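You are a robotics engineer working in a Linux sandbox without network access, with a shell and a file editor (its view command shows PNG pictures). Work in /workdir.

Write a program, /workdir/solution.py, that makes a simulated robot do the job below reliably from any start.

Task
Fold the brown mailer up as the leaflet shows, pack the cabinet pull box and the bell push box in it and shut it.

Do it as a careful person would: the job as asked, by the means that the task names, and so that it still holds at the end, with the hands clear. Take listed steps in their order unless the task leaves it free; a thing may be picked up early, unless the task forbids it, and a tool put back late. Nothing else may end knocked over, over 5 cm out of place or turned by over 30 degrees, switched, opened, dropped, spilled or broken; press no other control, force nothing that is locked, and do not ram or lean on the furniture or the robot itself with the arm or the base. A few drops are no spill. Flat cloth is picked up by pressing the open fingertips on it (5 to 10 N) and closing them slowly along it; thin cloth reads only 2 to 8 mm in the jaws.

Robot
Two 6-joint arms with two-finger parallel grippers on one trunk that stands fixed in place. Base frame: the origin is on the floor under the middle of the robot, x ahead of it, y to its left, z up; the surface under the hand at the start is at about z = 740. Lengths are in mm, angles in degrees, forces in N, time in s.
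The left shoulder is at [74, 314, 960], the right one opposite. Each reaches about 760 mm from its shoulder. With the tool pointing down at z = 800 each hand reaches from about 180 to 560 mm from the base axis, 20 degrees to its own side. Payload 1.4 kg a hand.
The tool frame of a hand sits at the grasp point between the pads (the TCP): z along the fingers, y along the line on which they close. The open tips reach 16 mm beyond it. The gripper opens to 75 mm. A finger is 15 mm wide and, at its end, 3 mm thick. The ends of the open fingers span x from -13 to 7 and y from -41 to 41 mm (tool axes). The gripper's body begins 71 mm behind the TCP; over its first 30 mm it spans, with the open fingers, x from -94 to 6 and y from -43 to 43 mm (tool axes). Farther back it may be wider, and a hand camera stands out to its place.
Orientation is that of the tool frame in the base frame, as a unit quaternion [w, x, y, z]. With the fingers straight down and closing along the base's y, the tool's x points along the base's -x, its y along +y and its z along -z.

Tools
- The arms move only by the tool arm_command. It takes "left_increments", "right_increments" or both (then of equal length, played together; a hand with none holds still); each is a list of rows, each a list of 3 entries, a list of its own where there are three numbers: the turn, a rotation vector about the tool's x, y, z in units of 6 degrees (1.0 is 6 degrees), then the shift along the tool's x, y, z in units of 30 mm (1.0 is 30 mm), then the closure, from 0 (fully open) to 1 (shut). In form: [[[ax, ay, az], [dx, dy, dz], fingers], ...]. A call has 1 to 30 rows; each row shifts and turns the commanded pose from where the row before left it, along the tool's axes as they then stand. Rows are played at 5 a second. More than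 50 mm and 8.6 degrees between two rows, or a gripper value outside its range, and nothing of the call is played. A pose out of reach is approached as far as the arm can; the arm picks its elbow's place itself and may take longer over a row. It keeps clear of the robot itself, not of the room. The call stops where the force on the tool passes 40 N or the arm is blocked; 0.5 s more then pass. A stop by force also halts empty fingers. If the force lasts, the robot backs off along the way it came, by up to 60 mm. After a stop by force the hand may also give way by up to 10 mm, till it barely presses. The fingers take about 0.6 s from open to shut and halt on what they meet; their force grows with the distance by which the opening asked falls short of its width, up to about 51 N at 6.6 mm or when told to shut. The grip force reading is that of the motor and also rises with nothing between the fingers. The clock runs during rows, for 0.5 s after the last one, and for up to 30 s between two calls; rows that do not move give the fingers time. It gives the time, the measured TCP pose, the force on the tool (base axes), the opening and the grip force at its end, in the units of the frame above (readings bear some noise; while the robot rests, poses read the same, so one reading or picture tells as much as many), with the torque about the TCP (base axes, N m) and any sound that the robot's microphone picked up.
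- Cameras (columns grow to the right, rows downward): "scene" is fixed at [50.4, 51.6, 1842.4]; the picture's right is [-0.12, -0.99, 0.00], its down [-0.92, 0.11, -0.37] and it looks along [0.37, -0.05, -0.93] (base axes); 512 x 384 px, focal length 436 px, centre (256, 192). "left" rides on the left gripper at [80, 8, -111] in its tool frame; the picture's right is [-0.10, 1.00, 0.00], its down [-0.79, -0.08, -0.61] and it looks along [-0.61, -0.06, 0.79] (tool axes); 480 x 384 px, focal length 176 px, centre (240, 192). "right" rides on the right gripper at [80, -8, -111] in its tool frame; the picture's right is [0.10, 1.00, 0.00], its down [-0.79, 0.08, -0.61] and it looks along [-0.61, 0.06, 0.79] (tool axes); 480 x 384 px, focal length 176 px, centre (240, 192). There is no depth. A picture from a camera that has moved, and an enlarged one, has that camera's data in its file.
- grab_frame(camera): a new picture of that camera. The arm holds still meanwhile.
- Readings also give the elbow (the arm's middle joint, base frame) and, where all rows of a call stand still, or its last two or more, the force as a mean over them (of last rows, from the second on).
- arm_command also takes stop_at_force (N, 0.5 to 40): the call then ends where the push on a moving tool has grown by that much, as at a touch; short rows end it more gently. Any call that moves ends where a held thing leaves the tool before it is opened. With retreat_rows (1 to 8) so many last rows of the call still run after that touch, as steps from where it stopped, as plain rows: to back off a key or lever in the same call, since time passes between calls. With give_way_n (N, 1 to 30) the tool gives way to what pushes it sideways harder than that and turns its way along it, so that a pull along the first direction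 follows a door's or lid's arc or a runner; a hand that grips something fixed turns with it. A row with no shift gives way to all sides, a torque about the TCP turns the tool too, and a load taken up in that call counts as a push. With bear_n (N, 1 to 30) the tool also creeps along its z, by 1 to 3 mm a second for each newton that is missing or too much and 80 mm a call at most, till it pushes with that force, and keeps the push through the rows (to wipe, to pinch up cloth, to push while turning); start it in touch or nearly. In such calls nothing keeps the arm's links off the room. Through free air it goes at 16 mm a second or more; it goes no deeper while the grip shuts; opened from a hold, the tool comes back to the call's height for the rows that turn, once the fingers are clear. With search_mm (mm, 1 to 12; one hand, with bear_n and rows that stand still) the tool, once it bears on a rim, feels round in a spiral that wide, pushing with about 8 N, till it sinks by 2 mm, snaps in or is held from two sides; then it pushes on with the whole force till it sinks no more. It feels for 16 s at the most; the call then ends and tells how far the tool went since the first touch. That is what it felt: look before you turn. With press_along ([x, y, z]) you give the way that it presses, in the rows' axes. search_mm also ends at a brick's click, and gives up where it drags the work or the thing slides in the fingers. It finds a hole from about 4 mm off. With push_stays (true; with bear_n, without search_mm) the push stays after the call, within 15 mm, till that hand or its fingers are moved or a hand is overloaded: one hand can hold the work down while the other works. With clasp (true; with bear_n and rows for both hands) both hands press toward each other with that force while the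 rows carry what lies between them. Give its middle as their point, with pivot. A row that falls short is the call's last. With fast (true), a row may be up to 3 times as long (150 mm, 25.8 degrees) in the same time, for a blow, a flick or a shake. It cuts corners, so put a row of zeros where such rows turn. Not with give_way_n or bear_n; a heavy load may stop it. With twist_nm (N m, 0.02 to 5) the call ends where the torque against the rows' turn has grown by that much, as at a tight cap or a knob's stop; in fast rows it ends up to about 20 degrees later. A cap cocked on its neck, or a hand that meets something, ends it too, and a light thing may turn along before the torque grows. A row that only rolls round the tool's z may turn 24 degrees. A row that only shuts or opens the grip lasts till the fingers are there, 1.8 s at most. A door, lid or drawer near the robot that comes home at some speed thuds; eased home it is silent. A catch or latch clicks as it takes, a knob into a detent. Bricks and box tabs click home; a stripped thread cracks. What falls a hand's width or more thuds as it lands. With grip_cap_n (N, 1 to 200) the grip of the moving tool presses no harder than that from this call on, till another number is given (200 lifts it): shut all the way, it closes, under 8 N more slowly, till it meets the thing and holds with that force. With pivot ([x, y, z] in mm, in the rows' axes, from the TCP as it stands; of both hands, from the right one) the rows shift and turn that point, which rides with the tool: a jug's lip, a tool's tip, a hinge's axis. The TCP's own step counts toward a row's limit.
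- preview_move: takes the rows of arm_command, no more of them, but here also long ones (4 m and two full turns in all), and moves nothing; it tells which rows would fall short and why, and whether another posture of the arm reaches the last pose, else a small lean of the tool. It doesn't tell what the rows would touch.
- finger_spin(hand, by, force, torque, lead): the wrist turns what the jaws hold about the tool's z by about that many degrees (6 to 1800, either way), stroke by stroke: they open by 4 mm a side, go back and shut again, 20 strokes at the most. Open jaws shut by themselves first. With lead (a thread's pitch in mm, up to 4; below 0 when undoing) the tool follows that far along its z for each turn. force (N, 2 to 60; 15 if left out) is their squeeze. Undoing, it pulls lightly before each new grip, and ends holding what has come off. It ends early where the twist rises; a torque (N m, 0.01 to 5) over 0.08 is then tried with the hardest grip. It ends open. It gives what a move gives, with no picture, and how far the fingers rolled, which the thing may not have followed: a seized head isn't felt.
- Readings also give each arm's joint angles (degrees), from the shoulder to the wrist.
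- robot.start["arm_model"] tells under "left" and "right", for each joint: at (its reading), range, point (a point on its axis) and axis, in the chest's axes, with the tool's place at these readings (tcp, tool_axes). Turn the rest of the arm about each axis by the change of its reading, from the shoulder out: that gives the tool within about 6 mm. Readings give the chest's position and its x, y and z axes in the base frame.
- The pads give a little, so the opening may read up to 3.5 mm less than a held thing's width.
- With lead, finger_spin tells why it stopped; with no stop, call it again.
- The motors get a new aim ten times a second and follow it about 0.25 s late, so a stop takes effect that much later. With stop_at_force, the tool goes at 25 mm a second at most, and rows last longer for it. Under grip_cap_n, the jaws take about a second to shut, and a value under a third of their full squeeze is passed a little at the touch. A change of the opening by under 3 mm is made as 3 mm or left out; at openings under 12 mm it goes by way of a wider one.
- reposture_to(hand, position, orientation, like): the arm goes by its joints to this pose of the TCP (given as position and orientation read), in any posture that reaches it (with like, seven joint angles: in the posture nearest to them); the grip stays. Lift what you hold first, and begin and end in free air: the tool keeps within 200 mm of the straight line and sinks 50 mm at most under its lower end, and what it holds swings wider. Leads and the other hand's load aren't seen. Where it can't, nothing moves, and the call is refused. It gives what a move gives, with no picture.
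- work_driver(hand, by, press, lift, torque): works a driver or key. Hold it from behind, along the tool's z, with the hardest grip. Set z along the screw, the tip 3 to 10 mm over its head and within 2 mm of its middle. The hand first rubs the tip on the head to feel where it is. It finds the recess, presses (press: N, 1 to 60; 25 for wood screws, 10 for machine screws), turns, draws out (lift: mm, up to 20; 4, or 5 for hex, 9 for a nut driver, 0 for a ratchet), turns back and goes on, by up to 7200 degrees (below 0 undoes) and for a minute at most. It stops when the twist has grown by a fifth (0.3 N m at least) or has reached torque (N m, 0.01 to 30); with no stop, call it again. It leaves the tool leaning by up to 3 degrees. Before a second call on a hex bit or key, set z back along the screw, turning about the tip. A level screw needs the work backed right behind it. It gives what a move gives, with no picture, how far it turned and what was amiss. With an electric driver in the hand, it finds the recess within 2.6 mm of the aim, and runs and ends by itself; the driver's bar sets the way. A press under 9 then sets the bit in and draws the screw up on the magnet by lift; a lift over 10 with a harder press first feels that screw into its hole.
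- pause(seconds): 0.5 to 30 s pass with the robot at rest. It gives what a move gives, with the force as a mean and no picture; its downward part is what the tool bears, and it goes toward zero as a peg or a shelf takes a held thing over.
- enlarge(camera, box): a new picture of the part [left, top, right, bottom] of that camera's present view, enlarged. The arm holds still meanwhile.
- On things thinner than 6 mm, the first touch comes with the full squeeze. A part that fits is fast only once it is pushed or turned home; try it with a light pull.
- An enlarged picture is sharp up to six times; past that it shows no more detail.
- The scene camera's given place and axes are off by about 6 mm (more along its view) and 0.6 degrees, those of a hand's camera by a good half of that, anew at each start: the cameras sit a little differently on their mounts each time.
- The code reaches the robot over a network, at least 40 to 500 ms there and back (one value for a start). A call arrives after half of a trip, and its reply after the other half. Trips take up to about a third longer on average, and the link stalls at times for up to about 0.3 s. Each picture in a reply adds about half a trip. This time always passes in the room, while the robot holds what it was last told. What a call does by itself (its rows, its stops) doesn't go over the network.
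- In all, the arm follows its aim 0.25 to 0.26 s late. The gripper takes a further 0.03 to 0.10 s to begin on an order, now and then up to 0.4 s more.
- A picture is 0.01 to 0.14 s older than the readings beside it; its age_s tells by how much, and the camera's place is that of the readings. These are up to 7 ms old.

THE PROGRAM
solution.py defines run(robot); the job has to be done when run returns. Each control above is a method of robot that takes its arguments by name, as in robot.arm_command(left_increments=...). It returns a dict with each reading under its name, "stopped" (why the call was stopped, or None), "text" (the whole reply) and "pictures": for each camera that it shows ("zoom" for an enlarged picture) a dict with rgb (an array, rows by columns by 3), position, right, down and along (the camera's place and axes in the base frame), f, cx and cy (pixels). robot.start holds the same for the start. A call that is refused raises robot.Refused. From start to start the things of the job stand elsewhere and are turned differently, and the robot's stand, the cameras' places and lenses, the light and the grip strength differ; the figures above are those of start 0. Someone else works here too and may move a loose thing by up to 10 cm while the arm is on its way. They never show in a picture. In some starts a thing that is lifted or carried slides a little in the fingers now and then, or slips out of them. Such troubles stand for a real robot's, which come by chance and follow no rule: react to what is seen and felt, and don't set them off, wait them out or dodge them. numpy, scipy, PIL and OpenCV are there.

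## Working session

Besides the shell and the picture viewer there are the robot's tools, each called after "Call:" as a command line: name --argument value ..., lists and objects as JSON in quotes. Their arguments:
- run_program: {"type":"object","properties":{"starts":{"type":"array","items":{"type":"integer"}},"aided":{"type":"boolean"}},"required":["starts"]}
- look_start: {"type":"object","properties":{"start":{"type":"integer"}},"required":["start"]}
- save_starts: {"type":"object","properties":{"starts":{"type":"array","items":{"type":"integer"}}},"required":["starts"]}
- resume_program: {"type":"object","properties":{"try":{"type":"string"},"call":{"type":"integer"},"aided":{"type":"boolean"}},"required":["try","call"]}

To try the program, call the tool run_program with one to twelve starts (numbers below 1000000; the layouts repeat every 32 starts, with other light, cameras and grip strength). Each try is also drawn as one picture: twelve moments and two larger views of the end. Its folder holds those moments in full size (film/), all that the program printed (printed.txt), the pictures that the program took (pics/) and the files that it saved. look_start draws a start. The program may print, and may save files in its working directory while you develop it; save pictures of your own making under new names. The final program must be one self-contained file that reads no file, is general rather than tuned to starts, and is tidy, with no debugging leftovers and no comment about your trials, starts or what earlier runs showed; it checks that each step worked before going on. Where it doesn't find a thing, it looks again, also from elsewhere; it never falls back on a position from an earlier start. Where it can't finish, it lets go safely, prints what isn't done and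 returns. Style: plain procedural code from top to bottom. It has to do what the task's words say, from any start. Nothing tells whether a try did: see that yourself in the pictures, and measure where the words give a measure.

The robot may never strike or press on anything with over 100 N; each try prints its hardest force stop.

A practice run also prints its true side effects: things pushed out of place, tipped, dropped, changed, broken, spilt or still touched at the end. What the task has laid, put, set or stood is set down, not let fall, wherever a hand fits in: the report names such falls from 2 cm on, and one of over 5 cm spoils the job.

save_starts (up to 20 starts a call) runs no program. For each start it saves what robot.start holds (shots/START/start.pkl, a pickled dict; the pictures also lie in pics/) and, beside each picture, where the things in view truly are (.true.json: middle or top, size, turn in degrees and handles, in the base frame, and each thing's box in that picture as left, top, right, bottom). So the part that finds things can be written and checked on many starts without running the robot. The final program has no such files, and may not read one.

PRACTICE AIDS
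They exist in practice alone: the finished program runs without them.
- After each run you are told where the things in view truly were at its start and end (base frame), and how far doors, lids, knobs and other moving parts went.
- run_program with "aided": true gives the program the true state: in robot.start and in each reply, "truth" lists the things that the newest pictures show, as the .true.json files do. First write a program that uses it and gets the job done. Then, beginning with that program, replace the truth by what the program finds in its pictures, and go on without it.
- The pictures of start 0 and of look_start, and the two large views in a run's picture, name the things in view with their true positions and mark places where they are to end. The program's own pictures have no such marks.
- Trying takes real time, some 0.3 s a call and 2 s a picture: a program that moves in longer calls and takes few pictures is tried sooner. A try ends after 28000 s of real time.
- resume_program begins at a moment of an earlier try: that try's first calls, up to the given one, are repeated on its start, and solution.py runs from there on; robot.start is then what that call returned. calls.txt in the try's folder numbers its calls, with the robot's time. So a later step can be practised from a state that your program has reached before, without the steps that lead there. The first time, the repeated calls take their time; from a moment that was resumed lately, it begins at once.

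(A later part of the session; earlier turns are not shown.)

```bash
cd /workdir && cat dev/job.py | sed -n 1,520p
```

```text
# ---------------------------------------------------------------- small moves
def approach(hand, T, grip, check=True):
    """Goes to a pose near the mailer and makes sure that the mailer is still where it was."""
    reach_for(hand, T, grip, 2 * check)
    if check:
        glance(hand)


def pinch(hand, what, thinnest=0.8):
    """Shuts the fingers and makes sure that they hold card."""
    move({hand: aim(hand)}, grip=1, rest=4, grip_cap_n=200)
    show(hand, 'pinch')
    if not thinnest < last[hand + '_finger_gap'] < 14:
        raise Hitch(f'{what} was missed')


def ease(hand):
    """Takes the push off a hand."""
    move({hand: aim(hand)}, push={hand: 0 * UP})


def check_way(hand, most):
    """Makes sure that the fingertip is within so many mm of where it was sent."""
    if np.linalg.norm(apply(aim(hand), TIP) - apply(tool_pose(hand), TIP)) > most:
        raise Hitch(f'the {hand} hand is held up')


def bear_down(hand, force):
    """Presses down with the force, or with a little less if the arm takes that for being blocked."""
    try:
        move({hand: aim(hand)}, push={hand: -force * UP}, rest=2)
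    except Hitch:
        move({hand: aim(hand)}, push={hand: -0.75 * force * UP}, rest=2)


def hold(hand, R, x, y):
    """Presses the shut fingers on the mailer's floor."""
    approach(hand, at(hand, R, [x, y, 90]), 1)
    move({hand: at(hand, R, [x, y, 8])}, step=15, rest=1)
    move({hand: at(hand, R, [x, y, 1])}, step=4)
    bear_down(hand, 20)


def let_go(hand, height=100):
    ease(hand)
    move({hand: shifted(aim(hand), height * UP)}, step=20)


def back_off():
    """Sets down what is carried, lets go and draws both hands back along their fingers; one that holds down is last."""
    order = sorted(HANDS, key=lambda hand: -arms[hand]['push'][2])
    for hand in order:
        relax(hand)
    for hand in order:
        for _ in range(3):
            try:
                ease(hand)
                if len(arms[hand]['load']) and last[hand + '_finger_gap'] > 12:
                    drop = apply(aim(hand), TIP)[2] - TABLE - 10
                    move({hand: shifted(aim(hand), -drop * UP)}, step=5, stop_at_force=8)
            except Hitch:
                pass
            try:
                arms[hand]['load'] = np.zeros((0, 4))
                move({hand: aim(hand)}, gap=min(75, last[hand + '_finger_gap'] + 18), rest=2)
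                T = aim(hand)
                if T[2, 3] < TABLE + 200 and clearance(hand, [arms[hand]['q']])[0] < 40:
                    move({hand: shifted(T, -55 * T[:3, 2] + 10 * UP)}, step=12)
                break
            except Hitch:
                pass


def see_to(what, done, step, tries=4):
    """Repeats a step, with a new look each time, till it is seen to be done."""
    for _ in range(tries):
        if done():
            return
        mark(what)
        try:
            step()
            look()
        except Hitch as why:
            print(f'Trying again to {what}: {why}')
            dbg(True, 'HITCH', why)
            recover()
    if not done():
        raise Unfinished(f"can't {what}")


def recover():
    """Gets the hands clear after a hitch and sees how things stand."""
    for _ in range(3):
        try:
            back_off()
            return look()
        except Hitch:
            pass
    raise Unfinished("the arms can't get clear")


# ---------------------------------------------------------------- making room
def room(M):
    """Least distance of the flat blank at M from the things on the table and from the robot."""
    rim = np.c_[apply(M, RIM_AT[::4]), np.zeros(len(RIM_AT[::4]))]
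    return min(rim[:, 0].min() - 120, *(gap_to_block(rim, *block).min() for block in things.values()))


def first_clear(places, balls):
    """The first of some poses of the mailer that keeps the balls that go with it off the leaflet, else the clearest."""
    spare = lambda M: min(gap_to_block(balls(M), *things[part]).min() for part in ('foot', 'face'))
    return max((table_pose(*place) for place in places), key=lambda M: min(spare(M), 14))


def choose_places():
    """Where the mailer is worked on at each stage, within the arms' reach and clear of the leaflet, and where the boxes wait."""
    def right_arm(*poses):
        return lambda M: np.vstack([arm_balls('right', joints_for('right', at('right', R, p, frame=M)), 0) for R, p in poses])
    world['flat'] = first_clear([(410 - k, 110 + 18 * k, -56 + 2 * k) for k in range(5)],
                                lambda M: np.c_[apply(M, RIM_AT), 0 * RIM_PANEL])
    world['left'] = table_pose(430, 10, -90)
    world['right'] = first_clear([(430, 10 + 15 * k, -90 - 5.5 * k) for k in range(4)], right_arm(
        (slant(180, 33), (256, -30, 1)), (slant(160, 45), (161, 106, 46)), (slant(160, 45), (129, 92, 21))))
    world['lid'] = first_clear([(442 - 9 * k, 10 - 4 * k, -92 - k) for k in range(3)], right_arm(
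        (slant(180, 20, 0), (170, 70, 135))))
    world['cabinet pull box'] = table_pose(380, world['flat'][1, 3] + 410, 0, TABLE + 10)
    world['bell push box'] = table_pose(340, -430, 0, TABLE + 10)
    dbg(True, 'places', [(*world[k][:2, 3].round().tolist(), round(yaw_of(world[k]))) for k in ('flat', 'right', 'lid')])


def presser(hand, point):
    """Pose of shut fingers standing on a point, leaning back toward their shoulder the farther off it is."""
    away = point[:2] - [60, -300 * SIDE[hand]]
    dip = max(np.interp(np.linalg.norm(away), [330, 560, 680], [80, 55, 38]), np.interp(point[0], [300, 380], [78, 38]))
    R = slant(np.degrees(np.arctan2(away[1], away[0])), dip, -60 * SIDE[hand])
    return pose(R, point - R @ TIP)


def drag(tracks, force, check):
    """Presses a finger of each hand on the first point of its track and draws it along the track."""
    place = lambda k, up=0: {h: presser(h, track[k] + up * UP) for h, track in tracks.items()}
    for hand in tracks:
        arms[hand]['tip'] = TIP
    swing(place(0, 70), grip=1, rest=2)
    check()
    move(place(0, 6), step=15, rest=1)
    move(place(0), step=4, push={h: -force * UP for h in tracks}, rest=1)
    for k in range(1, 6):
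        pull = {h: track[k] - track[k - 1] for h, track in tracks.items()}
        move(place(k), step=10, push={h: 0.55 * force * v / max(np.linalg.norm(v), 5) - force * UP for h, v in pull.items()})
    move({h: aim(h) for h in tracks}, push={h: 0 * UP for h in tracks})
    move({h: shifted(aim(h), 70 * UP) for h in tracks}, step=15)


def drag_blank():
    """Slides and turns the flat blank one stroke toward its place, about its middle and clear of the other things."""
    middle = twist([0, 55, 0, 0, 0, 0])
    start, goal = world['M'] @ middle, world['flat'] @ middle
    turn = rotvec(goal[:3, :3] @ start[:3, :3].T)[2]
    way_to = lambda end: [between(start, end, s) @ inv(middle) for s in np.linspace(0, 1, 6)]

    def cost(end):
        tight = np.maximum(min(15, room(world['M']), room(world['flat'])) - np.array([room(M) for M in way_to(end)[1:]]), 0).sum()
        left, unturned = apart(end, goal)
        return 6 * tight + left * (0.3 if unturned > 1 else 1) + 3 * unturned + 3 * max(apart(start, end)[0] - 170, 0)
    ends = [pose(rot(UP, np.clip(turn, -most, most)) @ start[:3, :3], goal[:3, 3] + shift)
            for most in (50, 25, 0) for shift in grid((0, -40, 40), (0, 50, -50, -100, -160), [0])]
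    way = way_to(min(ends, key=cost))
    sides = [(135, 0), (203, 0), (120, 92), (120, -92), (60, 95), (60, -95), (60, 190)]
    spots = np.array([(x, y, 0.5) for x, y in [(0, 0), (0, 95), (0, 185), (0, -95), (0, 275)] + sides + mirrored(sides, -1)])
    tracks = np.array([apply(M, spots) for M in way])
    reach = {h: np.linalg.norm(tracks[..., :2] - [60, -300 * SIDE[h]], axis=-1) for h in HANDS}
    cramped = 2 * np.maximum(310 - tracks[..., 0], 0).max(0)
    strain = {h: np.maximum(np.abs(reach[h] - 400) - 70, 0).max(0) + cramped for h in HANDS}
    across = (tracks[:, :, None, 1] - tracks[:, None, :, 1]).min(0)
    total = strain['left'][:, None] + strain['right'] + 3 * np.maximum(190 - across, 0) - 0.1 * np.minimum(across, 320)
    picks = np.unravel_index(total.argmin(), total.shape)
    dbg(True, 'drag', way[-1][:2, 3].round(), round(yaw_of(way[-1])), spots[picks[0]][:2], spots[picks[1]][:2], round(total.min()))
    drag({h: tracks[:, k] for h, k in zip(HANDS, picks)}, 7, lambda: glance('right'))


def stands_at(place, slack=1.0):
    shift, turn = apart(world['M'], world[place])
    return shift < 16 * slack and turn < 4.5 * slack


# ---------------------------------------------------------------- handling the two boxes
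def hand_for(name):
    return 'left' if ITEMS[name][0] == 'teal' else 'right'


def check_item(hand, name):
    """Looks at a box from the hand that is about to take it."""
    before = things[name][0]
    if not fit_item([take(hand)], name, before, 130):
        raise Hitch(f'the {name} is not where it was')
    where()
    shift, turn = apart(before, things[name][0])
    return shift < 25 and min(turn, 180 - turn) < 15


def item_grip(P, way, lean, along=0):
    """Tool pose with the jaws across a box at P, its camera toward one end or the other (way) and leaning from there."""
    R = rot([0, 1, 0], lean) @ axes([0, 0, -1], x=[1, 0, 0])
    return pose(rot(UP, way) @ P[:3, :3], P[:3, 3]) @ pose(R, [along, 0, -1] - R @ TIP)


def best_grip(hand, name, put, leans):
    """The way and lean that suit both the box's place and the goal, and the degrees that they leave the joints."""
    def margin(way, lean):
        poses = item_grip(things[name][0], way, lean), put(lean)
        return min(posture(hand, shifted(T, up * UP))[1] for T in poses for up in (0, 70))
    way, lean = max([(way, lean) for way in (0, 180) for lean in leans], key=lambda o: min(20, margin(*o)) - abs(o[1]) / 10)
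    return way, lean, margin(way, lean)


def pick(hand, name, way, lean):
    """Takes a box in a light grip; gives the tool's pose."""
    half = ITEMS[name][1]
    before = things[name][0]
    reach_for(hand, shifted(item_grip(before, way, lean), 70 * UP), 0)
    if not check_item(hand, name):
        raise Hitch(f'the {name} has been moved')
    T = item_grip(things[name][0], way + 180 * (apart(before, things[name][0])[1] > 90), lean)
    move({hand: shifted(T, 25 * UP)}, step=20, rest=1)
    settle(hand)
    move({hand: T}, step=10, rest=1)
    check_way(hand, 8)
    move({hand: T}, grip=1, rest=6, grip_cap_n=15)
    check_load(hand, name)
    ends = apply(inv(T) @ things.pop(name)[0], grid(np.linspace(-1, 1, 6) * (half[0] - 10), [-12, 12], [0]))
    arms[hand]['load'] = np.c_[ends, np.full(len(ends), 12)]
    return T


def check_load(hand, name):
    show(hand, 'load')
    if np.abs(2 * ITEMS[name][1][1:] - 1 - last[hand + '_finger_gap']).min() > 4:
        raise Hitch(f'the {name} is not in the fingers')


def release(hand, gap):
    move({hand: aim(hand)}, gap=gap, rest=3)
    arms[hand]['load'] = np.zeros((0, 4))


def refind(name):
    """Looks for a box from above the place where it should be, then everywhere."""
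    hand = hand_for(name)
    spot = things[name][0] if name in things else world[name]
    reach_for(hand, presser(hand, spot[:3, 3] + 190 * UP), 0)
    if not fit_item([take(hand)], name, spot, 130):
        find_item(name)
    where()


def park(name):
    """Sets a box aside, out of the blank's way; one beyond reach is first drawn nearer."""
    hand = hand_for(name)
    refind(name)
    put = lambda lean: item_grip(world[name], 180, lean)
    way, lean, margin = best_grip(hand, name, put, (0, -12, 12, 24))
    dbg(True, 'park', name, way, lean, round(margin))
    if margin < 6:
        top = things[name][0][:3, 3] + 10 * UP
        pull = 130 * unit([*([200, -330 * SIDE[hand]] - top[:2]), 0])
        drag({hand: [top + s * pull for s in np.linspace(0, 1, 6)]}, 6, lambda: None)
        things[name] = (shifted(things[name][0], pull), things[name][1])
    else:
        T = pick(hand, name, way, lean)
        move({hand: [shifted(T, 16 * UP), shifted(put(lean), 16 * UP)]}, step=18)
        move({hand: put(lean)}, step=6, rest=1)
        release(hand, 75)
        move({hand: shifted(put(lean), 80 * UP)}, step=20)
    refind(name)


def parked(name):
    return name in things and np.linalg.norm((things[name][0] - world[name])[:2, 3]) < 45


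def in_mailer(name):
    """Where a box lies in the mailer frame, if it lies in the mailer."""
    if name in things:
        spot = (inv(world['M']) @ things[name][0])[:3, 3]
        if (np.abs(spot[:2]) < [75, 50]).all():
            return spot


def look_inside():
    """Finds the boxes that have been put into the mailer."""
    reach_for('right', at('right', slant(130, 70, -100), [7, -41, 114]), 0)
    views = [take('right')]
    for name in put_in:
        if not fit_item(views, name, shifted(world['M'], 12 * UP), 70):
            find_item(name)
    world['seen inside'] = world['M']
    where()


def contents_known():
    return not put_in or 'seen inside' in world and apart(world['seen inside'], world['M'])[0] < 8


def pack(name, spot, tilt):
    """Sets a box on the mailer's floor, the hand leaning away from the lid."""
    hand, half = hand_for(name), ITEMS[name][1]
    put_in.discard(name)
    refind(name)
    if in_mailer(name) is not None:
        return put_in.add(name)
    height = 1.5 + half[1] * np.sin(np.radians(tilt)) + 9 * np.cos(np.radians(tilt))
    put = lambda lean: at(hand, leaning(tilt, lean), [*spot, height])
    way, lean, margin = best_grip(hand, name, put, (0, 10, 20, 30))
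    if margin < 3:
        return park(name)
    T = pick(hand, name, way, lean)
    B, back = put(lean), own(hand, [0, -np.tan(np.radians(tilt)), 1])
    move({hand: shifted(T, 90 * UP)}, step=20)
    swing({hand: shifted(B, 60 * back + 30 * UP)})
    check_load(hand, name)
    put_in.add(name)
    world.pop('seen inside', None)
    move({hand: shifted(B, 30 * UP)}, step=15, rest=1)
    settle(hand)
    move({hand: B}, step=5, push={hand: -2 * UP}, rest=1)
    show(hand, 'down')
    release(hand, 2 * half[1] + 7)
    move({hand: shifted(B, 90 * back)}, step=12, push={hand: 0 * UP})
    swing({hand: rest_pose(hand)}, grip=0)
    look_inside()


def leaning(tilt, lean):
    """Tool pointing down, tilted away from the lid and leaning to its own side."""
    return rot([1, 0, 0], tilt) @ rot([0, 1, 0], lean) @ axes([0, 0, -1], x=[1, 0, 0])


def push_bell_box(end):
    """Pushes the bell push box forward to Y = end with a finger behind it."""
    x, start, _ = in_mailer('bell push box')
    behind = min(start + 38, 48)
    place = lambda y, z: at('right', leaning(28, 15), [x, y, z])
    approach('right', place(behind - 25, 90), 1)
    move({'right': place(behind, 30)}, step=15, rest=1)
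    settle('right')
    move({'right': [place(behind, 12), place(end + 30, 12)]}, step=4, rest=2)
    settle('right')
    show('right', 'slid')
    move({'right': [place(end + 35, 17), place(end + 2, 100)]}, step=15)
    look_inside()


def draw_bell_box(end):
    """Draws the bell push box back to Y = end with a finger on its top, while the left hand holds the mailer."""
    x, start, _ = in_mailer('bell push box')
    place = lambda y, z: at('right', leaning(12, 30), [max(x, 10), y + 8, z])
    approach('left', astride_side('left', 110), 0.6)
    move({'left': astride_side('left', 52)}, step=15, rest=1)
    settle('left')
    pinch('left', 'the side wall', 5)
    bear_down('left', 10)
    above = shifted(place(start, 21), own('right', [45, -10, 85]))
    approach('right', above, 1, check=False)
    move({'right': place(start, 30)}, step=15, rest=1)
    settle('right')
    move({'right': place(start, 21)}, step=4, push={'right': -5 * UP}, rest=1)
    move({'right': place(end, 21)}, step=4, push={'right': own('right', [0, 3.5, -5])}, rest=2)
    show('right', 'slid')
    ease('right')
    move({'right': above}, step=15)
    ease('left')
    move({'left': aim('left')}, grip=0.6, rest=2)
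    let_go('left', 70)
    swing({'left': rest_pose('left')}, grip=0)
    look_inside()


def packed():
    spots = [in_mailer(name) for name in ITEMS]
    return contents_known() and all(spot is not None for spot in spots) and in_mailer('bell push box')[1] > -23


def pack_boxes():
    """Does what the packing needs next: the boxes go in side by side and leave room for the flap behind the front wall."""
    if not contents_known():
        look_inside()
    elif in_mailer('bell push box') is None:
        pack('bell push box', (10, 0), 10)
    elif in_mailer('cabinet pull box') is not None:
        draw_bell_box(-13)
    elif in_mailer('bell push box')[1] > -17:
        push_bell_box(-24)
    else:
        pack('cabinet pull box', (-2.5, 32), 24)


# ---------------------------------------------------------------- front and back wall
def crease_torque(angle, length=190):
    """N mm that a crease takes while it is being bent to that angle."""
    return (13 * min(1, angle / 15) + 0.36 * angle) * 4.0 * length / 190


def prise(hand, panel, hinge, out, length, camera, lean, top=45):
    """Bends a flat panel up a little: one finger bears behind its crease, the other lifts its edge."""
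    out, hinge = np.array([*out, 0.0]), np.array([*hinge, 1.5])
    gap = min(75, length + 11)
    camera = np.array([*camera, 0.0])
    flat = rot(np.cross(UP, camera), lean) @ axes([0, 0, -1], x=camera)
    heel = np.array([7, -np.sign(flat[:, 1] @ out) * gap / 2, 15])
    place = lambda a, up=0: at(hand, rot(np.cross(out, UP), a) @ flat, hinge + (length + 5 - gap) * out + up * UP, heel)
    bear = lambda share: heel * [1, share * SIDE[hand], 1]
    approach(hand, place(-4, 60), 1 - gap / 75)
    move({hand: place(-4, 5)}, step=15, rest=2)
    settle(hand)
    arms[hand]['tip'] = bear(0)
    move({hand: place(-4, -1)}, step=3)
    move({hand: place(-4, -2)}, push={hand: -8 * UP}, rest=1)
    show(hand, 'touch')
    arms[hand]['tip'] = bear(0.4)
    move({hand: place(-4, -3)}, push={hand: -18 * UP}, rest=1)
    move({hand: aim(hand)}, grip=1, rest=6, grip_cap_n=12)
    show(hand, 'edge')
    arms[hand]['tip'] = bear(1)
    if last[hand + '_finger_gap'] < length - 14:
        raise Hitch(f'the edge of the {panel} was missed')
    move({hand: place(top, -2)}, turn=3, rest=1)
    folds[panel] = 18
    show(hand, 'prised')
    move({hand: aim(hand)}, grip=0, rest=2)
    ease(hand)
    move({hand: place(top / 2, 60)}, step=15)


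def slide_under(hand, R, start, end, height):
    """Sets the shut fingers down beside a bent panel and slides them under its edge."""
    approach(hand, at(hand, R, [*start, 32]), 1, check=False)
    move({hand: at(hand, R, [*start, 8])}, step=15, rest=1)
    settle(hand)
    move({hand: [at(hand, R, [*start, height]), at(hand, R, [*end, height])]}, step=6, rest=1)
    show(hand, 'under')
    check_way(hand, 13)


def raise_front():
    """Pushes the front wall over till it nearly lies on the floor, so that it springs back upright."""
    if folds['front'] < 15 and not stands_at('flat', 3):
        return drag_blank()
    if folds['front'] < 15:
        return prise('left', 'front', (30, -HALF_Y), (0, -1), 66.2, (1, 0), 20, 52 - folds['front'] / 2)

    def spot(a, off=5):
        r, x, heading, dip = (np.interp(a, [25, 45, 65, 90, 115, 140], v) for v in (
            [55, 53, 47, 41, 42, 46], [62, 58, 54, 50, 50, 50], [113, 113, 124, 138, 138, 138], [33, 33, 40, 52, 55, 57]))
        c, s = np.cos(np.radians(a)), np.sin(np.radians(a))
        T = at('right', slant(heading, dip), [x, -(HALF_Y + r * c + off * s), max(1.5, r * s - off * c)])
        return T, own('right', [0, s, c]) * crease_torque(a) / r
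    hold('left', slant(180, 58), 10, 25)
    if folds['front'] < 35:
        slide_under('right', slant(113, 33), (65, -146), (65, np.interp(folds['front'], [15, 22], [-122, -116])), 2.5)
    else:
        approach('right', spot(folds['front'] - 10, 45)[0], 1, check=False)
    for a in (25, 45, 65, 90, 115, 140):
        if a > folds['front']:
            move({'right': spot(a)[0]}, step=8, turn=4, push={'right': spot(a)[1]})
            show('right', a)
            if a < 50:
                check_way('right', 26)
    move({'right': at('right', slant(138, 59), [50, -14, 17])}, step=6, push={'right': -15 * UP}, rest=40)
    show('right', 'pressed')
    move({'right': at('right', slant(138, 56), [50, -45, 46])}, step=10, push={'right': 0 * UP})
    move({'right': [at('right', slant(138, 55), p) for p in ([50, -85, 46], [60, -110, 90])]}, step=15)
    let_go('left')
    folds.update({'front': 88, 'left front ear': -25, 'right front ear': -25})


def wing_grip(a, bend=None, depth=114):
    """The left hand's hold on the lid's wing while the back wall stands at angle a."""
    if bend is None:
        bend = np.interp(a, [0, 30, 60, 90, 115, 145], [30, 25, 15, -5, -22, -36])
    F = panel_frames({'back': a, 'right wing': bend})['right wing']
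    heading = np.interp(world['flat'][1, 3], [110, 182], [191, 195])
    return at('left', F[:3, :3] @ slant(heading, 0), apply(F, [depth, 192, 0]))


def raise_back():
    """Takes the lid by its wing and swings it with the back wall far over the floor, so that they stay up."""
    start = folds['back'] * (folds['back'] > 12)
    if not stands_at('flat', 3):
        return bring_to('flat') if folds['front'] > 60 else drag_blank()
    if not start and folds['left wing'] < 6:
        return prise('left', 'left wing', (87.1, 190), (1, 0), 57.1, (0, -1), 34)
    hold('right', slant(146, 50, 60), 52, -8)
    grip = wing_grip(start, folds['left wing'] if start else None)
    before = shifted(grip, own('left', [42, 0, 0]))
    approach('left', shifted(before, 60 * UP), 0.62, check=False)
    move({'left': shifted(before, 6 * UP)}, step=15, rest=1)
    settle('left')
    move({'left': [before, grip]}, step=6, rest=1)
    pinch('left', "the lid's wing")
    for a in range(17, 90, 14):
        if a - 7 > start:
            normal = own('left', [0, -np.sin(np.radians(a)), np.cos(np.radians(a))])
            move({'left': [wing_grip(a - 7), wing_grip(a)]}, step=14, turn=4, push={'left': normal * crease_torque(a) / 80})
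    show('left', 'upright')
    move({'left': aim('left')}, push={'left': -6 * UP})
    folds['back'] = 90
    let_go('right', 30)
    move({'right': at('right', slant(146, 50, 60), [135, -35, 90])}, step=20)
    swing({'right': rest_pose('right')})
    move({'left': [wing_grip(a) for a in np.arange(95.5, 149, 6.5)]}, step=10, turn=4, rest=10)
    show('left', 'over')
    move({'left': [wing_grip(a) for a in (135, 120, 105, 90, 78)]}, step=14, turn=4, push={'left': -2 * UP})
    ease('left')
    move({'left': aim('left')}, grip=0.3, rest=2)
    move({'left': wing_grip(78, None, 175)}, step=15)
    folds.update({'back': 70, 'left wing': 0})
```

```bash
cd /workdir && cat dev/job.py | sed -n 520,1049p
```

```text
def front_grip(hand, lift=0, frame=None):
    F = panel_frames({'front': folds['front']})['front']
    return at(hand, F[:3, :3] @ axes([-0.4, 1, 0], x=[1, 0, 0]), apply(F, [55, -HALF_Y - 42 - lift, 0]), frame=frame)


def front_margin(hand, goal):
    """Degrees that the joints have to spare when the hand brings the mailer to the goal."""
    return min(posture(hand, front_grip(hand, lift, M))[1] for M in (world['M'], goal) for lift in (0, 70))


def take_front(hand, goal):
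    """Pinches the front wall and slides the mailer by it to the goal."""
    if front_margin(hand, goal) < min(6, front_margin(OTHER[hand], goal) - 3):
        take_front(OTHER[hand], goal)
        leave_front(OTHER[hand])
        look()
    approach(hand, front_grip(hand, 70), 0.45)
    move({hand: front_grip(hand)}, step=15, rest=1)
    settle(hand)
    pinch(hand, 'the front wall')
    start, way = world['M'], []
    if max(apart(start, goal) / np.array([8, 3])) > 1:
        for s in np.linspace(0, 1, 7)[1:]:
            world['M'] = pose(between(start, goal, s)[:3, :3], between(start, goal, s * s)[:3, 3])
            way.append(front_grip(hand))
        move({hand: way}, step=15, turn=4, rest=1)


def lean_front(hand, angle, force=12):
    """Holds the mailer down by its front wall, which stands at the given angle."""
    folds['front'] = angle
    along = own(hand, [0, np.cos(np.radians(angle)), -np.sin(np.radians(angle))])
    move({hand: aim(hand)}, push={hand: -force / 2 * UP})
    move({hand: front_grip(hand)}, step=6, turn=4, push={hand: force * along}, rest=1)
    show(hand, 'lean')
    follow(hand, front_grip(hand))
    move({hand: front_grip(hand)})


def follow(hand, grip):
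    """Moves the believed place of the mailer by as much as the hand that grips it is off its grip."""
    world['M'] = shifted(world['M'], (apply(tool_pose(hand), TIP) - apply(grip, TIP)) * [1, 1, 0])


def leave_front(hand):
    ease(hand)
    move({hand: aim(hand)}, grip=0.5, rest=2)
    move({hand: front_grip(hand, 80)}, step=20)


def bring_to(place):
    hand = 'right' if yaw_of(world['M']) > -95 else 'left'
    take_front(hand, world[place])
    lean_front(hand, 87)
    leave_front(hand)


# ---------------------------------------------------------------- ears and sides
def fold_ear(hand, wall):
    """Sweeps an ear round till it lies against its wall, so that it springs back square."""
    back, turned = wall == 'back', 0.7 * (-90 - yaw_of(world[hand]))
    rests = folds[f'{hand} {wall} ear']

    def spot(e, out=0, up=0):
        if back:
            pushed = min(folds[wall] + (18 if rests < 10 else 4), 77)
            stands = np.interp(e, [-20, 25, 90, 135, 175], np.minimum([folds[wall], 77, 77, 65, 54], pushed))
            reach, height = np.interp(e, [20, 66, 130], [45, 41, 40]), np.interp(e, [-22, 20, 130], [27, 24, 26])
            R = slant(*(np.interp(e, [40, 130], v) for v in ([160, 120 + turned], [45, 50], [90, 107])))
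        else:
            stands, reach, height = folds[wall], 40, -30
            R = slant(np.interp(e, [-20, 40], [170, 150]) + turned, 60, np.interp(e, [-20, 60], [20, 90]))
        F = panel_frames({wall: stands, f'right {wall} ear': e})[f'right {wall} ear']
        return at(hand, R, apply(F, [94.9 + reach + out, np.sign(height) * HALF_Y + height, -5]) + up * UP), own(hand, F[:3, 2])
    first = min(30, rests) - 22
    approach(hand, spot(first, 32, 30)[0] if back else spot(first, 5, 80)[0], 1, check=False)
    move({hand: spot(first)[0]}, step=15)
    show(hand, 'behind')
    for e in range(33 * int(first > -15), 166, 33):
        force = (2.6 if back else 1.6) * (e > rests + 20)
        move({hand: [spot(e - 16)[0], spot(e)[0]]}, step=10, turn=5, push={hand: spot(e)[1] * force})
        settle(hand, within=7, tries=2, most=4)
        show(hand, f'ear {e}')
    move({hand: spot(175)[0]}, step=5, rest=10)
    show(hand, wall + ' ear')
    arms[hand]['trim'] = np.zeros(6)
    move({hand: [spot(130)[0], spot(100)[0], spot(70)[0]]}, step=12, push={hand: 0 * UP})
    move({hand: spot(70, 0, 70)[0]}, step=20)
    folds[f'{hand} {wall} ear'] = 92


def open_ears(hand):
    return [wall for wall in ('back', 'front') if folds[f'{hand} {wall} ear'] < 80]


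def fold_ears(hand):
    """Folds a side's ears in while the other hand holds the mailer by its front wall."""
    holder, walls = OTHER[hand], open_ears(hand)
    take_front(holder, world[hand])
    for wall in walls:
        lean_front(holder, 90 if wall == 'back' else 74)
        fold_ear(hand, wall)
    swing({hand: rest_pose(hand)})
    lean_front(holder, 87)
    leave_front(holder)


def side_home(hand):
    return folds[hand + ' outer'] > 80


def hold_back_ear(hand):
    """Takes a back ear between the fingers and presses it down, which stands the back wall upright."""
    def grip(wall, ear, up=0):
        F = panel_frames({'back': wall, 'right back ear': ear})['right back ear']
        R = F[:3, :3] @ panel_frames({'back': 90, 'right back ear': 90})['right back ear'][:3, :3].T
        return at(hand, R @ slant(90, 42, 0), apply(F, [94.9 + 38, HALF_Y + 30, 0]) + up * UP)
    wall, ear = folds['back'], folds[hand + ' back ear']
    approach(hand, grip(wall, ear, 70), 0.5)
    move({hand: grip(wall, ear)}, step=15, rest=1)
    settle(hand)
    pinch(hand, 'the ear')
    move({hand: aim(hand)}, push={hand: -5 * UP})
    move({hand: grip(89, 90)}, step=4, turn=3, push={hand: -10 * UP})
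    bear_down(hand, 15)
    show(hand, 'upright')
    folds.update({'back': 90, hand + ' back ear': 90})


def side_frame(outer, top=0, inner=0):
    return panel_frames({'right outer': outer, 'right top': top, 'right inner': inner})['right inner']


def over_side(dip, tilt=22):
    """Tool pointing inward and down at a side, leaning away from the lid."""
    return slant(180, dip) @ rot([0, 1, 0], -tilt)


def lift_side(hand):
    """Tips the mailer up by its front wall, slides a finger under a side and lifts that, so that it stays half way up."""
    def under(outer, reach, off):
        F = side_frame(outer, 3, 2)
        return at(hand, over_side(33, 0), apply(F, [172 + reach, -30, -off])), own(hand, F[:3, 2])
    holder = OTHER[hand]
    take_front(holder, world[hand])
    move({holder: front_grip(holder, 32)}, step=8, rest=1)
    show(holder, 'tipped')
    slide_under(hand, over_side(33, 0), (256, -30), (218, -30), 4)
    move({hand: under(10, 46, 14)[0], holder: front_grip(holder)}, step=6, rest=1)
    lean_front(holder, 87)
    for *way, force in ((25, 46, 9, 1.5), (50, 44, 4, 1.5), (74, 42, 3, 1.5), (40, 46, 6, 0), (32, 86, 16, 0)):
        T, normal = under(*way)
        move({hand: T}, step=10, push={hand: normal * force}, rest=1)
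        show(hand, f'lift {way}')
    folds[hand + ' outer'] = 34
    swing({hand: rest_pose(hand)})
    leave_front(holder)


def stand_side(hand, y, tilt):
    """Stands a curled side upright by its outer wall, with one finger behind that and the other over the curl."""
    rests = folds[hand + ' outer']
    for k, outer in enumerate((rests - 14, rests, (rests + 90) / 2, 89)):
        R = over_side(max(25, outer - 45), np.interp(outer, [30, 80], [20, tilt]))
        F = panel_frames({'right outer': outer})['right outer']
        lower = np.array([1.5, -np.sign(R[2, 1] - R[0, 1]) * 75 / 2, 15])
        T = at(hand, R, apply(F, [HALF_X + np.interp(outer, [50, 90], [46, 38]), y, -3]), lower)
        if k == 0:
            approach(hand, shifted(T, -45 * T[:3, 2]), 0, check=False)
            arms[hand]['tip'] = lower * [1, SIDE[hand], 1]
        move({hand: T}, step=8, turn=3, push={hand: own(hand, F[:3, 2]) * 0.7 * k}, rest=1)
        show(hand, f'stand {outer:.0f}', arms[hand]['tip'])


def roll_side(hand, y, tilt):
    """Rolls a side over the ears between the open fingers, at Y = y, and squeezes it together."""
    def place(outer, top, inner, reach, dip, clear):
        tip = apply(side_frame(outer, top, inner), [172 + reach, y, -3])
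        R = over_side(dip, np.interp(outer, [30, 80], [20, tilt]))
        inside = apply(inv(side_frame(outer)), tip)[2]
        gap = min(75, (inside + clear) / np.cos(np.radians(outer - dip)))
        upper = np.array([1.5, np.sign(R[2, 1] - R[0, 1]) * gap / 2, 15])
        return at(hand, R, tip, upper), gap, upper * [1, SIDE[hand], 1]
    rests = [folds[f'{hand} {part}'] for part in ('outer', 'top', 'inner')]
    # the three creases' angles, the fingertip's distance from the last, the tool's dip, the room in the jaws, the push
    ways = [(89, 97, 14, 40, 58, 4, 4), (88, 98, 38, 44, 72, 4, 3), (87, 97, 56, 46, 82, 3, 2), (87, 95, 68, 44, 90, 3, 0)]
    if rests[1] + rests[2] > 40:
        stand_side(hand, y, tilt)
        ways = [(90, 78, 10, 42, 48, 1, 2.5)] + [(*way[:5], 1, way[6]) for way in ways]
    else:
        T, gap, _ = place(rests[0] - 12, *rests[1:], 46, 33, 28)
        approach(hand, T, 1 - gap / 75, check=False)
        ways = [(rests[0] + 6, 2, 2, 46, 33, 30, 1.5), (62, 4, 3, 44, 33, 40, 1.5), (80, 5, 4, 40, 33, 40, 2),
                (90, 14, 9, 38, 33, 26, 4.5), (90, 42, 8, 38, 34, 10, 4), (90, 72, 8, 38, 40, 5, 3.5)] + ways
        ways = [(*np.maximum(way[:3], rests), *way[3:]) for way in ways]
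    for *way, force in ways:
        T, gap, arms[hand]['tip'] = place(*way)
        move({hand: T}, step=8, turn=3, gap=gap, push={hand: own(hand, side_frame(*way[:3])[:3, 2]) * force}, rest=1)
        show(hand, f'roll {np.round(way[:3])}', arms[hand]['tip'])
        check_way(hand, 28)
    arms[hand]['tip'], deep = TIP, astride_side(hand, 13, y, tilt)
    move({hand: aim(hand)}, gap=32, rest=1)
    move({hand: shifted(deep, own(hand, [-6, 0, 0]))}, step=5, rest=1)
    move({hand: deep}, step=1.5, gap=12, rest=1)
    move({hand: deep}, grip=1, rest=6, grip_cap_n=200)
    show(hand, 'squeeze')
    if not 6 < last[hand + '_finger_gap'] < 12:
        raise Hitch(f"the {hand} side won't close")
    follow(hand, deep)
    folds.update({f'{hand} {part}': 90 for part in ('outer', 'top', 'inner', 'front ear', 'back ear')}, front=90, back=90)


def astride_side(hand, z, y=-18, tilt=22):
    return at(hand, over_side(90, tilt), [95, y, z])


def seat_side(hand):
    """Squeezes a rolled side, draws its inner wall down till its tabs click and presses on its top."""
    progress[hand + ' pressed'] += 1
    move({hand: aim(hand)}, gap=26, rest=2)
    move({hand: astride_side(hand, 24)}, step=10, rest=1)
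    move({hand: aim(hand)}, grip=1, rest=5, grip_cap_n=200)
    move({hand: aim(hand)}, grip=1, rest=3, grip_cap_n=10)
    for force in (6, 11, 15, 19):
        if not clicked():
            move({hand: astride_side(hand, 20)}, push={hand: -force * UP}, rest=2)
            show(hand, f'draw {force}')
    ease(hand)
    move({hand: aim(hand)}, gap=28, rest=2)
    move({hand: astride_side(hand, 80, y=-8)}, step=12)
    move({hand: aim(hand)}, gap=4, rest=3)
    settle(hand)
    for force in (6, 15):
        move({hand: astride_side(hand, 71, y=-8)}, step=3, push={hand: -force * UP}, rest=2)
    show(hand, 'seat')
    let_go(hand, 50)


def clicked():
    return sum(sound.count('click') for sound in sounds) >= 2


def close_side(hand):
    """Rolls a side in and seats it while the other hand holds the mailer down."""
    holder = OTHER[hand]
    by_front = side_home(holder)
    if by_front:
        take_front(holder, world[hand])
        lean_front(holder, 88, 15)
    else:
        if not (stands_at(hand) and 85 < folds['front'] < 90.7):
            bring_to(hand)
            look()
        hold_back_ear(holder)
    sounds.clear()
    roll_side(hand, *((-20, 22) if by_front else (8, 35)))
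    seat_side(hand)
    swing({hand: rest_pose(hand)})
    if by_front:
        leave_front(holder)
    else:
        ease(holder)
        move({holder: aim(holder)}, grip=0.5, rest=2)
        let_go(holder)


def fold_side(hand):
    """Does what a side needs next; one that stands rolled in without having clicked is pressed down again."""
    if side_home(hand):
        approach(hand, astride_side(hand, 110), 0.6)
        move({hand: astride_side(hand, 75)}, step=15, rest=1)
        settle(hand)
        seat_side(hand)
    elif open_ears(hand):
        fold_ears(hand)
    elif folds[hand + ' outer'] < 20:
        lift_side(hand)
    else:
        progress[hand + ' pressed'] = 0
        close_side(hand)


def side_seated(hand):
    return side_home(hand) and (clicked() or progress[hand + ' pressed'] >= 3)


# ---------------------------------------------------------------- the lid
def lid_frame(lid, flap=None):
    return panel_frames({'back': 90, 'lid': lid, 'flap': flap or 0})['lid' if flap is None else 'flap']


def straddle(hand, x, front, behind, lid=None, y=196):
    """Fingers from the side astride the lid, their tips x from its middle and so far before and behind it."""
    F = lid_frame(folds['lid'] if lid is None else lid)
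    R = F[:3, :3] @ rot(UP, 20) @ axes([-1, 0, 0], x=[0, -1, 0])
    return at(hand, R, apply(F, [x, y, (front + behind) / 2]))


def follow_wing(hand, path):
    """Leads the front fingertip along with a wing: its angle, how far from its crease, and the push inward and forward."""
    for angle, reach, inward, forward in path:
        c, s = np.cos(np.radians(angle)), np.sin(np.radians(angle))
        front, behind = reach * s - 3 * c - 2.5 * (angle < 80), np.interp(angle, [15, 65, 90, 115, 138], [-9, -17, -17, -6, -2.5])
        push = own(hand, lid_frame(folds['lid'])[:3, :3] @ [-inward, 0, forward])
        T = straddle(hand, 87.1 + reach * c + 3 * s, front, behind, y=np.interp(angle, [50, 138], [176, 196]))
        move({hand: T}, step=8, gap=front - behind, push={hand: push}, rest=1)
        show(hand, f'wing {angle}')


def fold_wing(hand, check, gap):
    """Folds a wing over between the opening fingers and squeezes it toward the lid till they are gap apart."""
    path = ((15, 42, 0.6, 1.8), (40, 41, 1.6, 2), (65, 41, 2.5, 1.8), (90, 41, 3, 0.8), (115, 38, 3, 0), (138, 36, 1.5, 0))
    path = [step for step in path if step[0] > folds[hand + ' wing'] - 10]
    behind = min(-14, folds[hand + ' wing'] - 10)
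    front = behind if path[0][0] < 50 else 34
    approach(hand, straddle(hand, 170, front, behind, y=176), 1 - (front - behind) / 75, check)
    move({hand: straddle(hand, 133 + (behind + 14) / 3, front, behind, y=176)}, step=15, rest=1)
    settle(hand)
    follow_wing(hand, path)
    move({hand: straddle(hand, 57, gap - 1.5, -1.5)}, step=3, gap=gap, push={hand: 0 * UP})
    folds[hand + ' wing'] = 175


def free_wing(hand):
    follow_wing(hand, [(140, 36, 0, 0), (115, 39, 0, 0), (90, 41, 0, 0)])
    move({hand: straddle(hand, 135, 40, -9, y=186)}, step=15)
    folds[hand + ' wing'] = 100


def flap_grip(flap, x=65):
    """The right hand's hold on the tuck flap from the side."""
    F = lid_frame(folds['lid'], flap)
    return at('right', F[:3, :3] @ rot(UP, 9) @ axes([-1, 0, 0], x=[0, -1, 0]), apply(F, [x, 268.6, 0]))


def fold_flap():
    """Pinches the tuck flap and turns it square; it springs half way back."""
    start = folds['flap']
    approach('right', flap_grip(start, 115), 0.55, check=False)
    for x in (92, 65):
        move({'right': flap_grip(start, x)}, step=10, rest=1)
        settle('right')
    pinch('right', 'the tuck flap')
    move({'right': [flap_grip(a) for a in np.linspace(start, 87, 9)[1:]]}, step=8, turn=4, rest=16)
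    show('right', 'flap')
    move({'right': [flap_grip(a) for a in (75, 64, 52)]}, step=8, turn=4, rest=1)
    move({'right': aim('right')}, gap=30, rest=2)
    move({'right': flap_grip(52, 120)}, step=15)
    folds['flap'] = 48


def crease_lid():
    """Tips the clamped lid most of the way down and lets it come back, so that it rests leaning forward."""
    tipped = lambda angles: {'left': [straddle('left', 57, 4.5, -1.5, a) for a in angles]}
    move(tipped(np.linspace(folds['lid'], 55, 8)[1:]), step=8, turn=3, push={'left': -6 * UP}, rest=8)
    show('left', 'tipped')
    move(tipped((45, 35, 26)), step=8, turn=3, push={'left': -3 * UP})
    ease('left')
    folds['lid'] = 26


def lid_ready():
    return min(folds['left wing'], folds['right wing']) > 90 and folds['flap'] > 36 and folds['lid'] > 17


def ready_lid():
    """With the left hand clamping its wing on the lid, folds the flap and the other wing, then creases the lid."""
    upright = folds['lid'] < 12 and folds['flap'] < 25
    if upright:
        take_front('right', world['lid'])
        lean_front('right', 90)
        look(['left'])
    fold_wing('left', not upright, 6)
    pinch('left', 'the wing', 3.5)
    move({'left': aim('left')}, push={'left': -10 * UP})
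    if upright:
        leave_front('right')
    look(['right'])
    if folds['flap'] <= 36:
        fold_flap()
    if folds['right wing'] <= 90:
        fold_wing('right', False, 9.5 if folds['right wing'] < 70 else 6)
        move({'right': aim('right')}, rest=10)
        show('right', 'wing')
        free_wing('right')
    look(['right'])
    if folds['flap'] > 36 and folds['right wing'] > 90 and folds['lid'] <= 17:
        swing({'right': rest_pose('right')})
        crease_lid()
    ease('left')
    free_wing('left')


def astride_lid(point, finger, gap, dip):
    """The right hand's pose with its lower (1) or upper (-1) fingertip at a point, pointing toward the lid's hinge."""
    return at('right', leaning(90 - dip, 28), point, [5, finger * gap / 2, 15])


def on_lid(lid, dip):
    return astride_lid(apply(lid_frame(lid), [8, 247.6 - 32, -2.5]), -1, 75, dip)


def press_lid(start, force):
    """Presses the lid home with one finger of the right hand."""
    arms['right'].update(tip=np.array([5, -75 / 2, 15]), trim=np.zeros(6))
    move({'right': on_lid(start, 68)}, step=3, gap=75, rest=2)
    move({'right': [on_lid((start + 90) / 2, 72), on_lid(90, 75)]}, step=5, push={'right': -4 * UP}, rest=2)
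    move({'right': aim('right')}, push={'right': -force * UP}, rest=15)
    show('right', 'home')
    progress['lid home'] = (tool_pose('right') - aim('right'))[2, 3] < -3
    ease('right')
    move({'right': shifted(aim('right'), own('right', [0, -20, 70]))}, step=8)
    folds.update(lid=91 if progress['lid home'] else 84, flap=92)


def tuck_lid():
    """Lowers the lid with one finger on it and one guiding the flap in, while the left hand backs the mailer."""
    lid, flap = folds['lid'], folds['flap']
    stop = lambda y, z: at('left', slant(180, 38, 0), [-3, y, z])
    nudge = lambda lid, flap: astride_lid(apply(lid_frame(lid, flap), [8, 247.6 + 32, -2.5]), 1, 37, 55)
    approach('right', shifted(nudge(lid, flap), 45 * UP), 1 - 37 / 75)
    arms['right']['tip'] = np.array([5, 37 / 2, 15])
    move({'right': shifted(nudge(lid, flap), 8 * UP)}, step=12, rest=1)
    settle('right')
    rests, first = lid, np.maximum((lid, flap), (44, 56))
    move({'right': [nudge(*w) for w in np.linspace((lid, flap), first, 4)]}, step=6, push={'right': -1 * UP}, rest=1)
    lid, flap = first
    folds.update(lid=lid, flap=flap)
    approach('left', stop(90, 100), 1, check=False)
    move({'left': stop(76, 52)}, step=12, rest=1)
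    settle('left')
    move({'left': stop(68, 52)}, step=3, rest=1, push={'left': own('left', [0, -1, 0])})
    # lid and flap angle, how far a sagging lid is lifted, the push against the flap and along it
    for *goal, lift, force, along in ((44, 72, 0, 3, -1), (45, 88, 5, 5, -0.5), (47, 103, 8, 6.5, 0.8), (50, 115, 6, 7, 2.3),
                                      (57, 115, 0, 7, 2.7), (63, 115, 0, 7, 2.8), (69, 112, 0, 6, 3)):
        way = np.linspace((lid, flap), np.maximum(goal, (rests - lift, first[1])), 3)[1:]
        lid, flap = way[-1]
        push = own('right', lid_frame(lid, flap)[:3, :3] @ [0, along - max(rests - 26, 0) / 35, force])
        move({'right': [nudge(*w) for w in way], 'left': [aim('left')] * 2}, step=5, rest=1,
             push={'right': push, 'left': -0.8 * push * [1, 1, 0]})
        settle('right', within=3, tries=2, most=4)
        show('right', f'tuck {goal}')
    move({'right': nudge(72, 104), 'left': aim('left')}, step=3, push={'right': -3 * UP, 'left': 0 * UP}, rest=1)
    press_lid(74, 10)
    move({'left': [stop(80, 60), stop(85, 120)]}, step=15)


def shut_lid():
    """Does what the lid needs next."""
    if folds['lid'] > 72 and folds['flap'] > 80:
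        approach('right', shifted(on_lid(folds['lid'], 68), 40 * UP), 0)
        press_lid(folds['lid'] - 3, 18)
    elif lid_ready():
        tuck_lid()
    else:
        ready_lid()


# ---------------------------------------------------------------- the job
def get_ready():
    """Finds the things, clears the table's middle and lays the blank there."""
    take_stock()
    choose_places()
    for name in ITEMS:
        see_to(f'set the {name} aside', lambda: parked(name), lambda: park(name), 5)
    see_to('move the blank within reach', lambda: stands_at('flat', 1.12), drag_blank, 14)
    see_to('calibrate the arms', lambda: progress['calibrated'], lambda: progress.update(calibrated=calibrate(7, 4)))


def make_walls():
    """Stands the front and back wall up; a wing is first bent up a little as a handle for the back one."""
    loose.update(['left wing', 'front', 'left front ear', 'right front ear'])
    see_to('get a hold on the lid', lambda: folds['left wing'] > 6, raise_back, 6)
    see_to('raise the front wall', lambda: folds['front'] > 80, raise_front, 8)
    loose.update(['back', 'lid', 'left back ear', 'right back ear'])
    see_to('raise the back wall', lambda: folds['back'] > 60, raise_back)
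    see_to('square the mailer up', lambda: stands_at('right'), lambda: bring_to('right'))


def make_ears():
    for hand in ('right', 'left'):
        see_to(f'fold the {hand} ears in', lambda: not open_ears(hand), lambda: fold_ears(hand))


def make_sides():
    """Lifts both outer walls, then rolls each inner wall in till its tabs hold."""
    for hand in ('right', 'left'):
        loose.add(hand + ' outer')
        see_to(f'lift the {hand} side', lambda: folds[hand + ' outer'] > 20, lambda: lift_side(hand))
    for hand in ('right', 'left'):
        sounds.clear()
        loose.update([hand + ' top', hand + ' inner', hand + ' wing'])
        see_to(f'roll the {hand} side in', lambda: side_seated(hand), lambda: fold_side(hand), 7)
        hold_fast(f'{hand} {part}' for part in ('outer', 'top', 'inner', 'front ear', 'back ear'))
    hold_fast(['front', 'back'])


def fill_mailer():
    see_to('pack the two boxes', packed, pack_boxes, 16)


def shut_mailer():
    loose.add('flap')
    see_to('shut the lid', lambda: progress['lid home'] and folds['lid'] > 86, shut_lid, 8)


def give_up():
    """Lets go of everything and takes the hands out of the way, as far as they can move."""
    try:
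        back_off()
        swing({hand: rest_pose(hand) for hand in HANDS}, grip=0)
    except Hitch as why:
        print('The hands stay where they are:', why)


STAGES = (('laying the things out', get_ready), ('the front and back wall', make_walls), ('the ears', make_ears),
          ('the side walls', make_sides), ('packing the two boxes', fill_mailer), ('shutting the lid', shut_mailer))


def run(robot):
    connect(robot)
    for k, (_, stage) in enumerate(STAGES):
        try:
            stage()
        except (Hitch, Unfinished) as why:
            print(f'Stopped: {why}. Not done:', ', '.join(name for name, _ in STAGES[k:]))
            return give_up()
    print('Done: the mailer is folded up and shut, with both boxes in it.')
```

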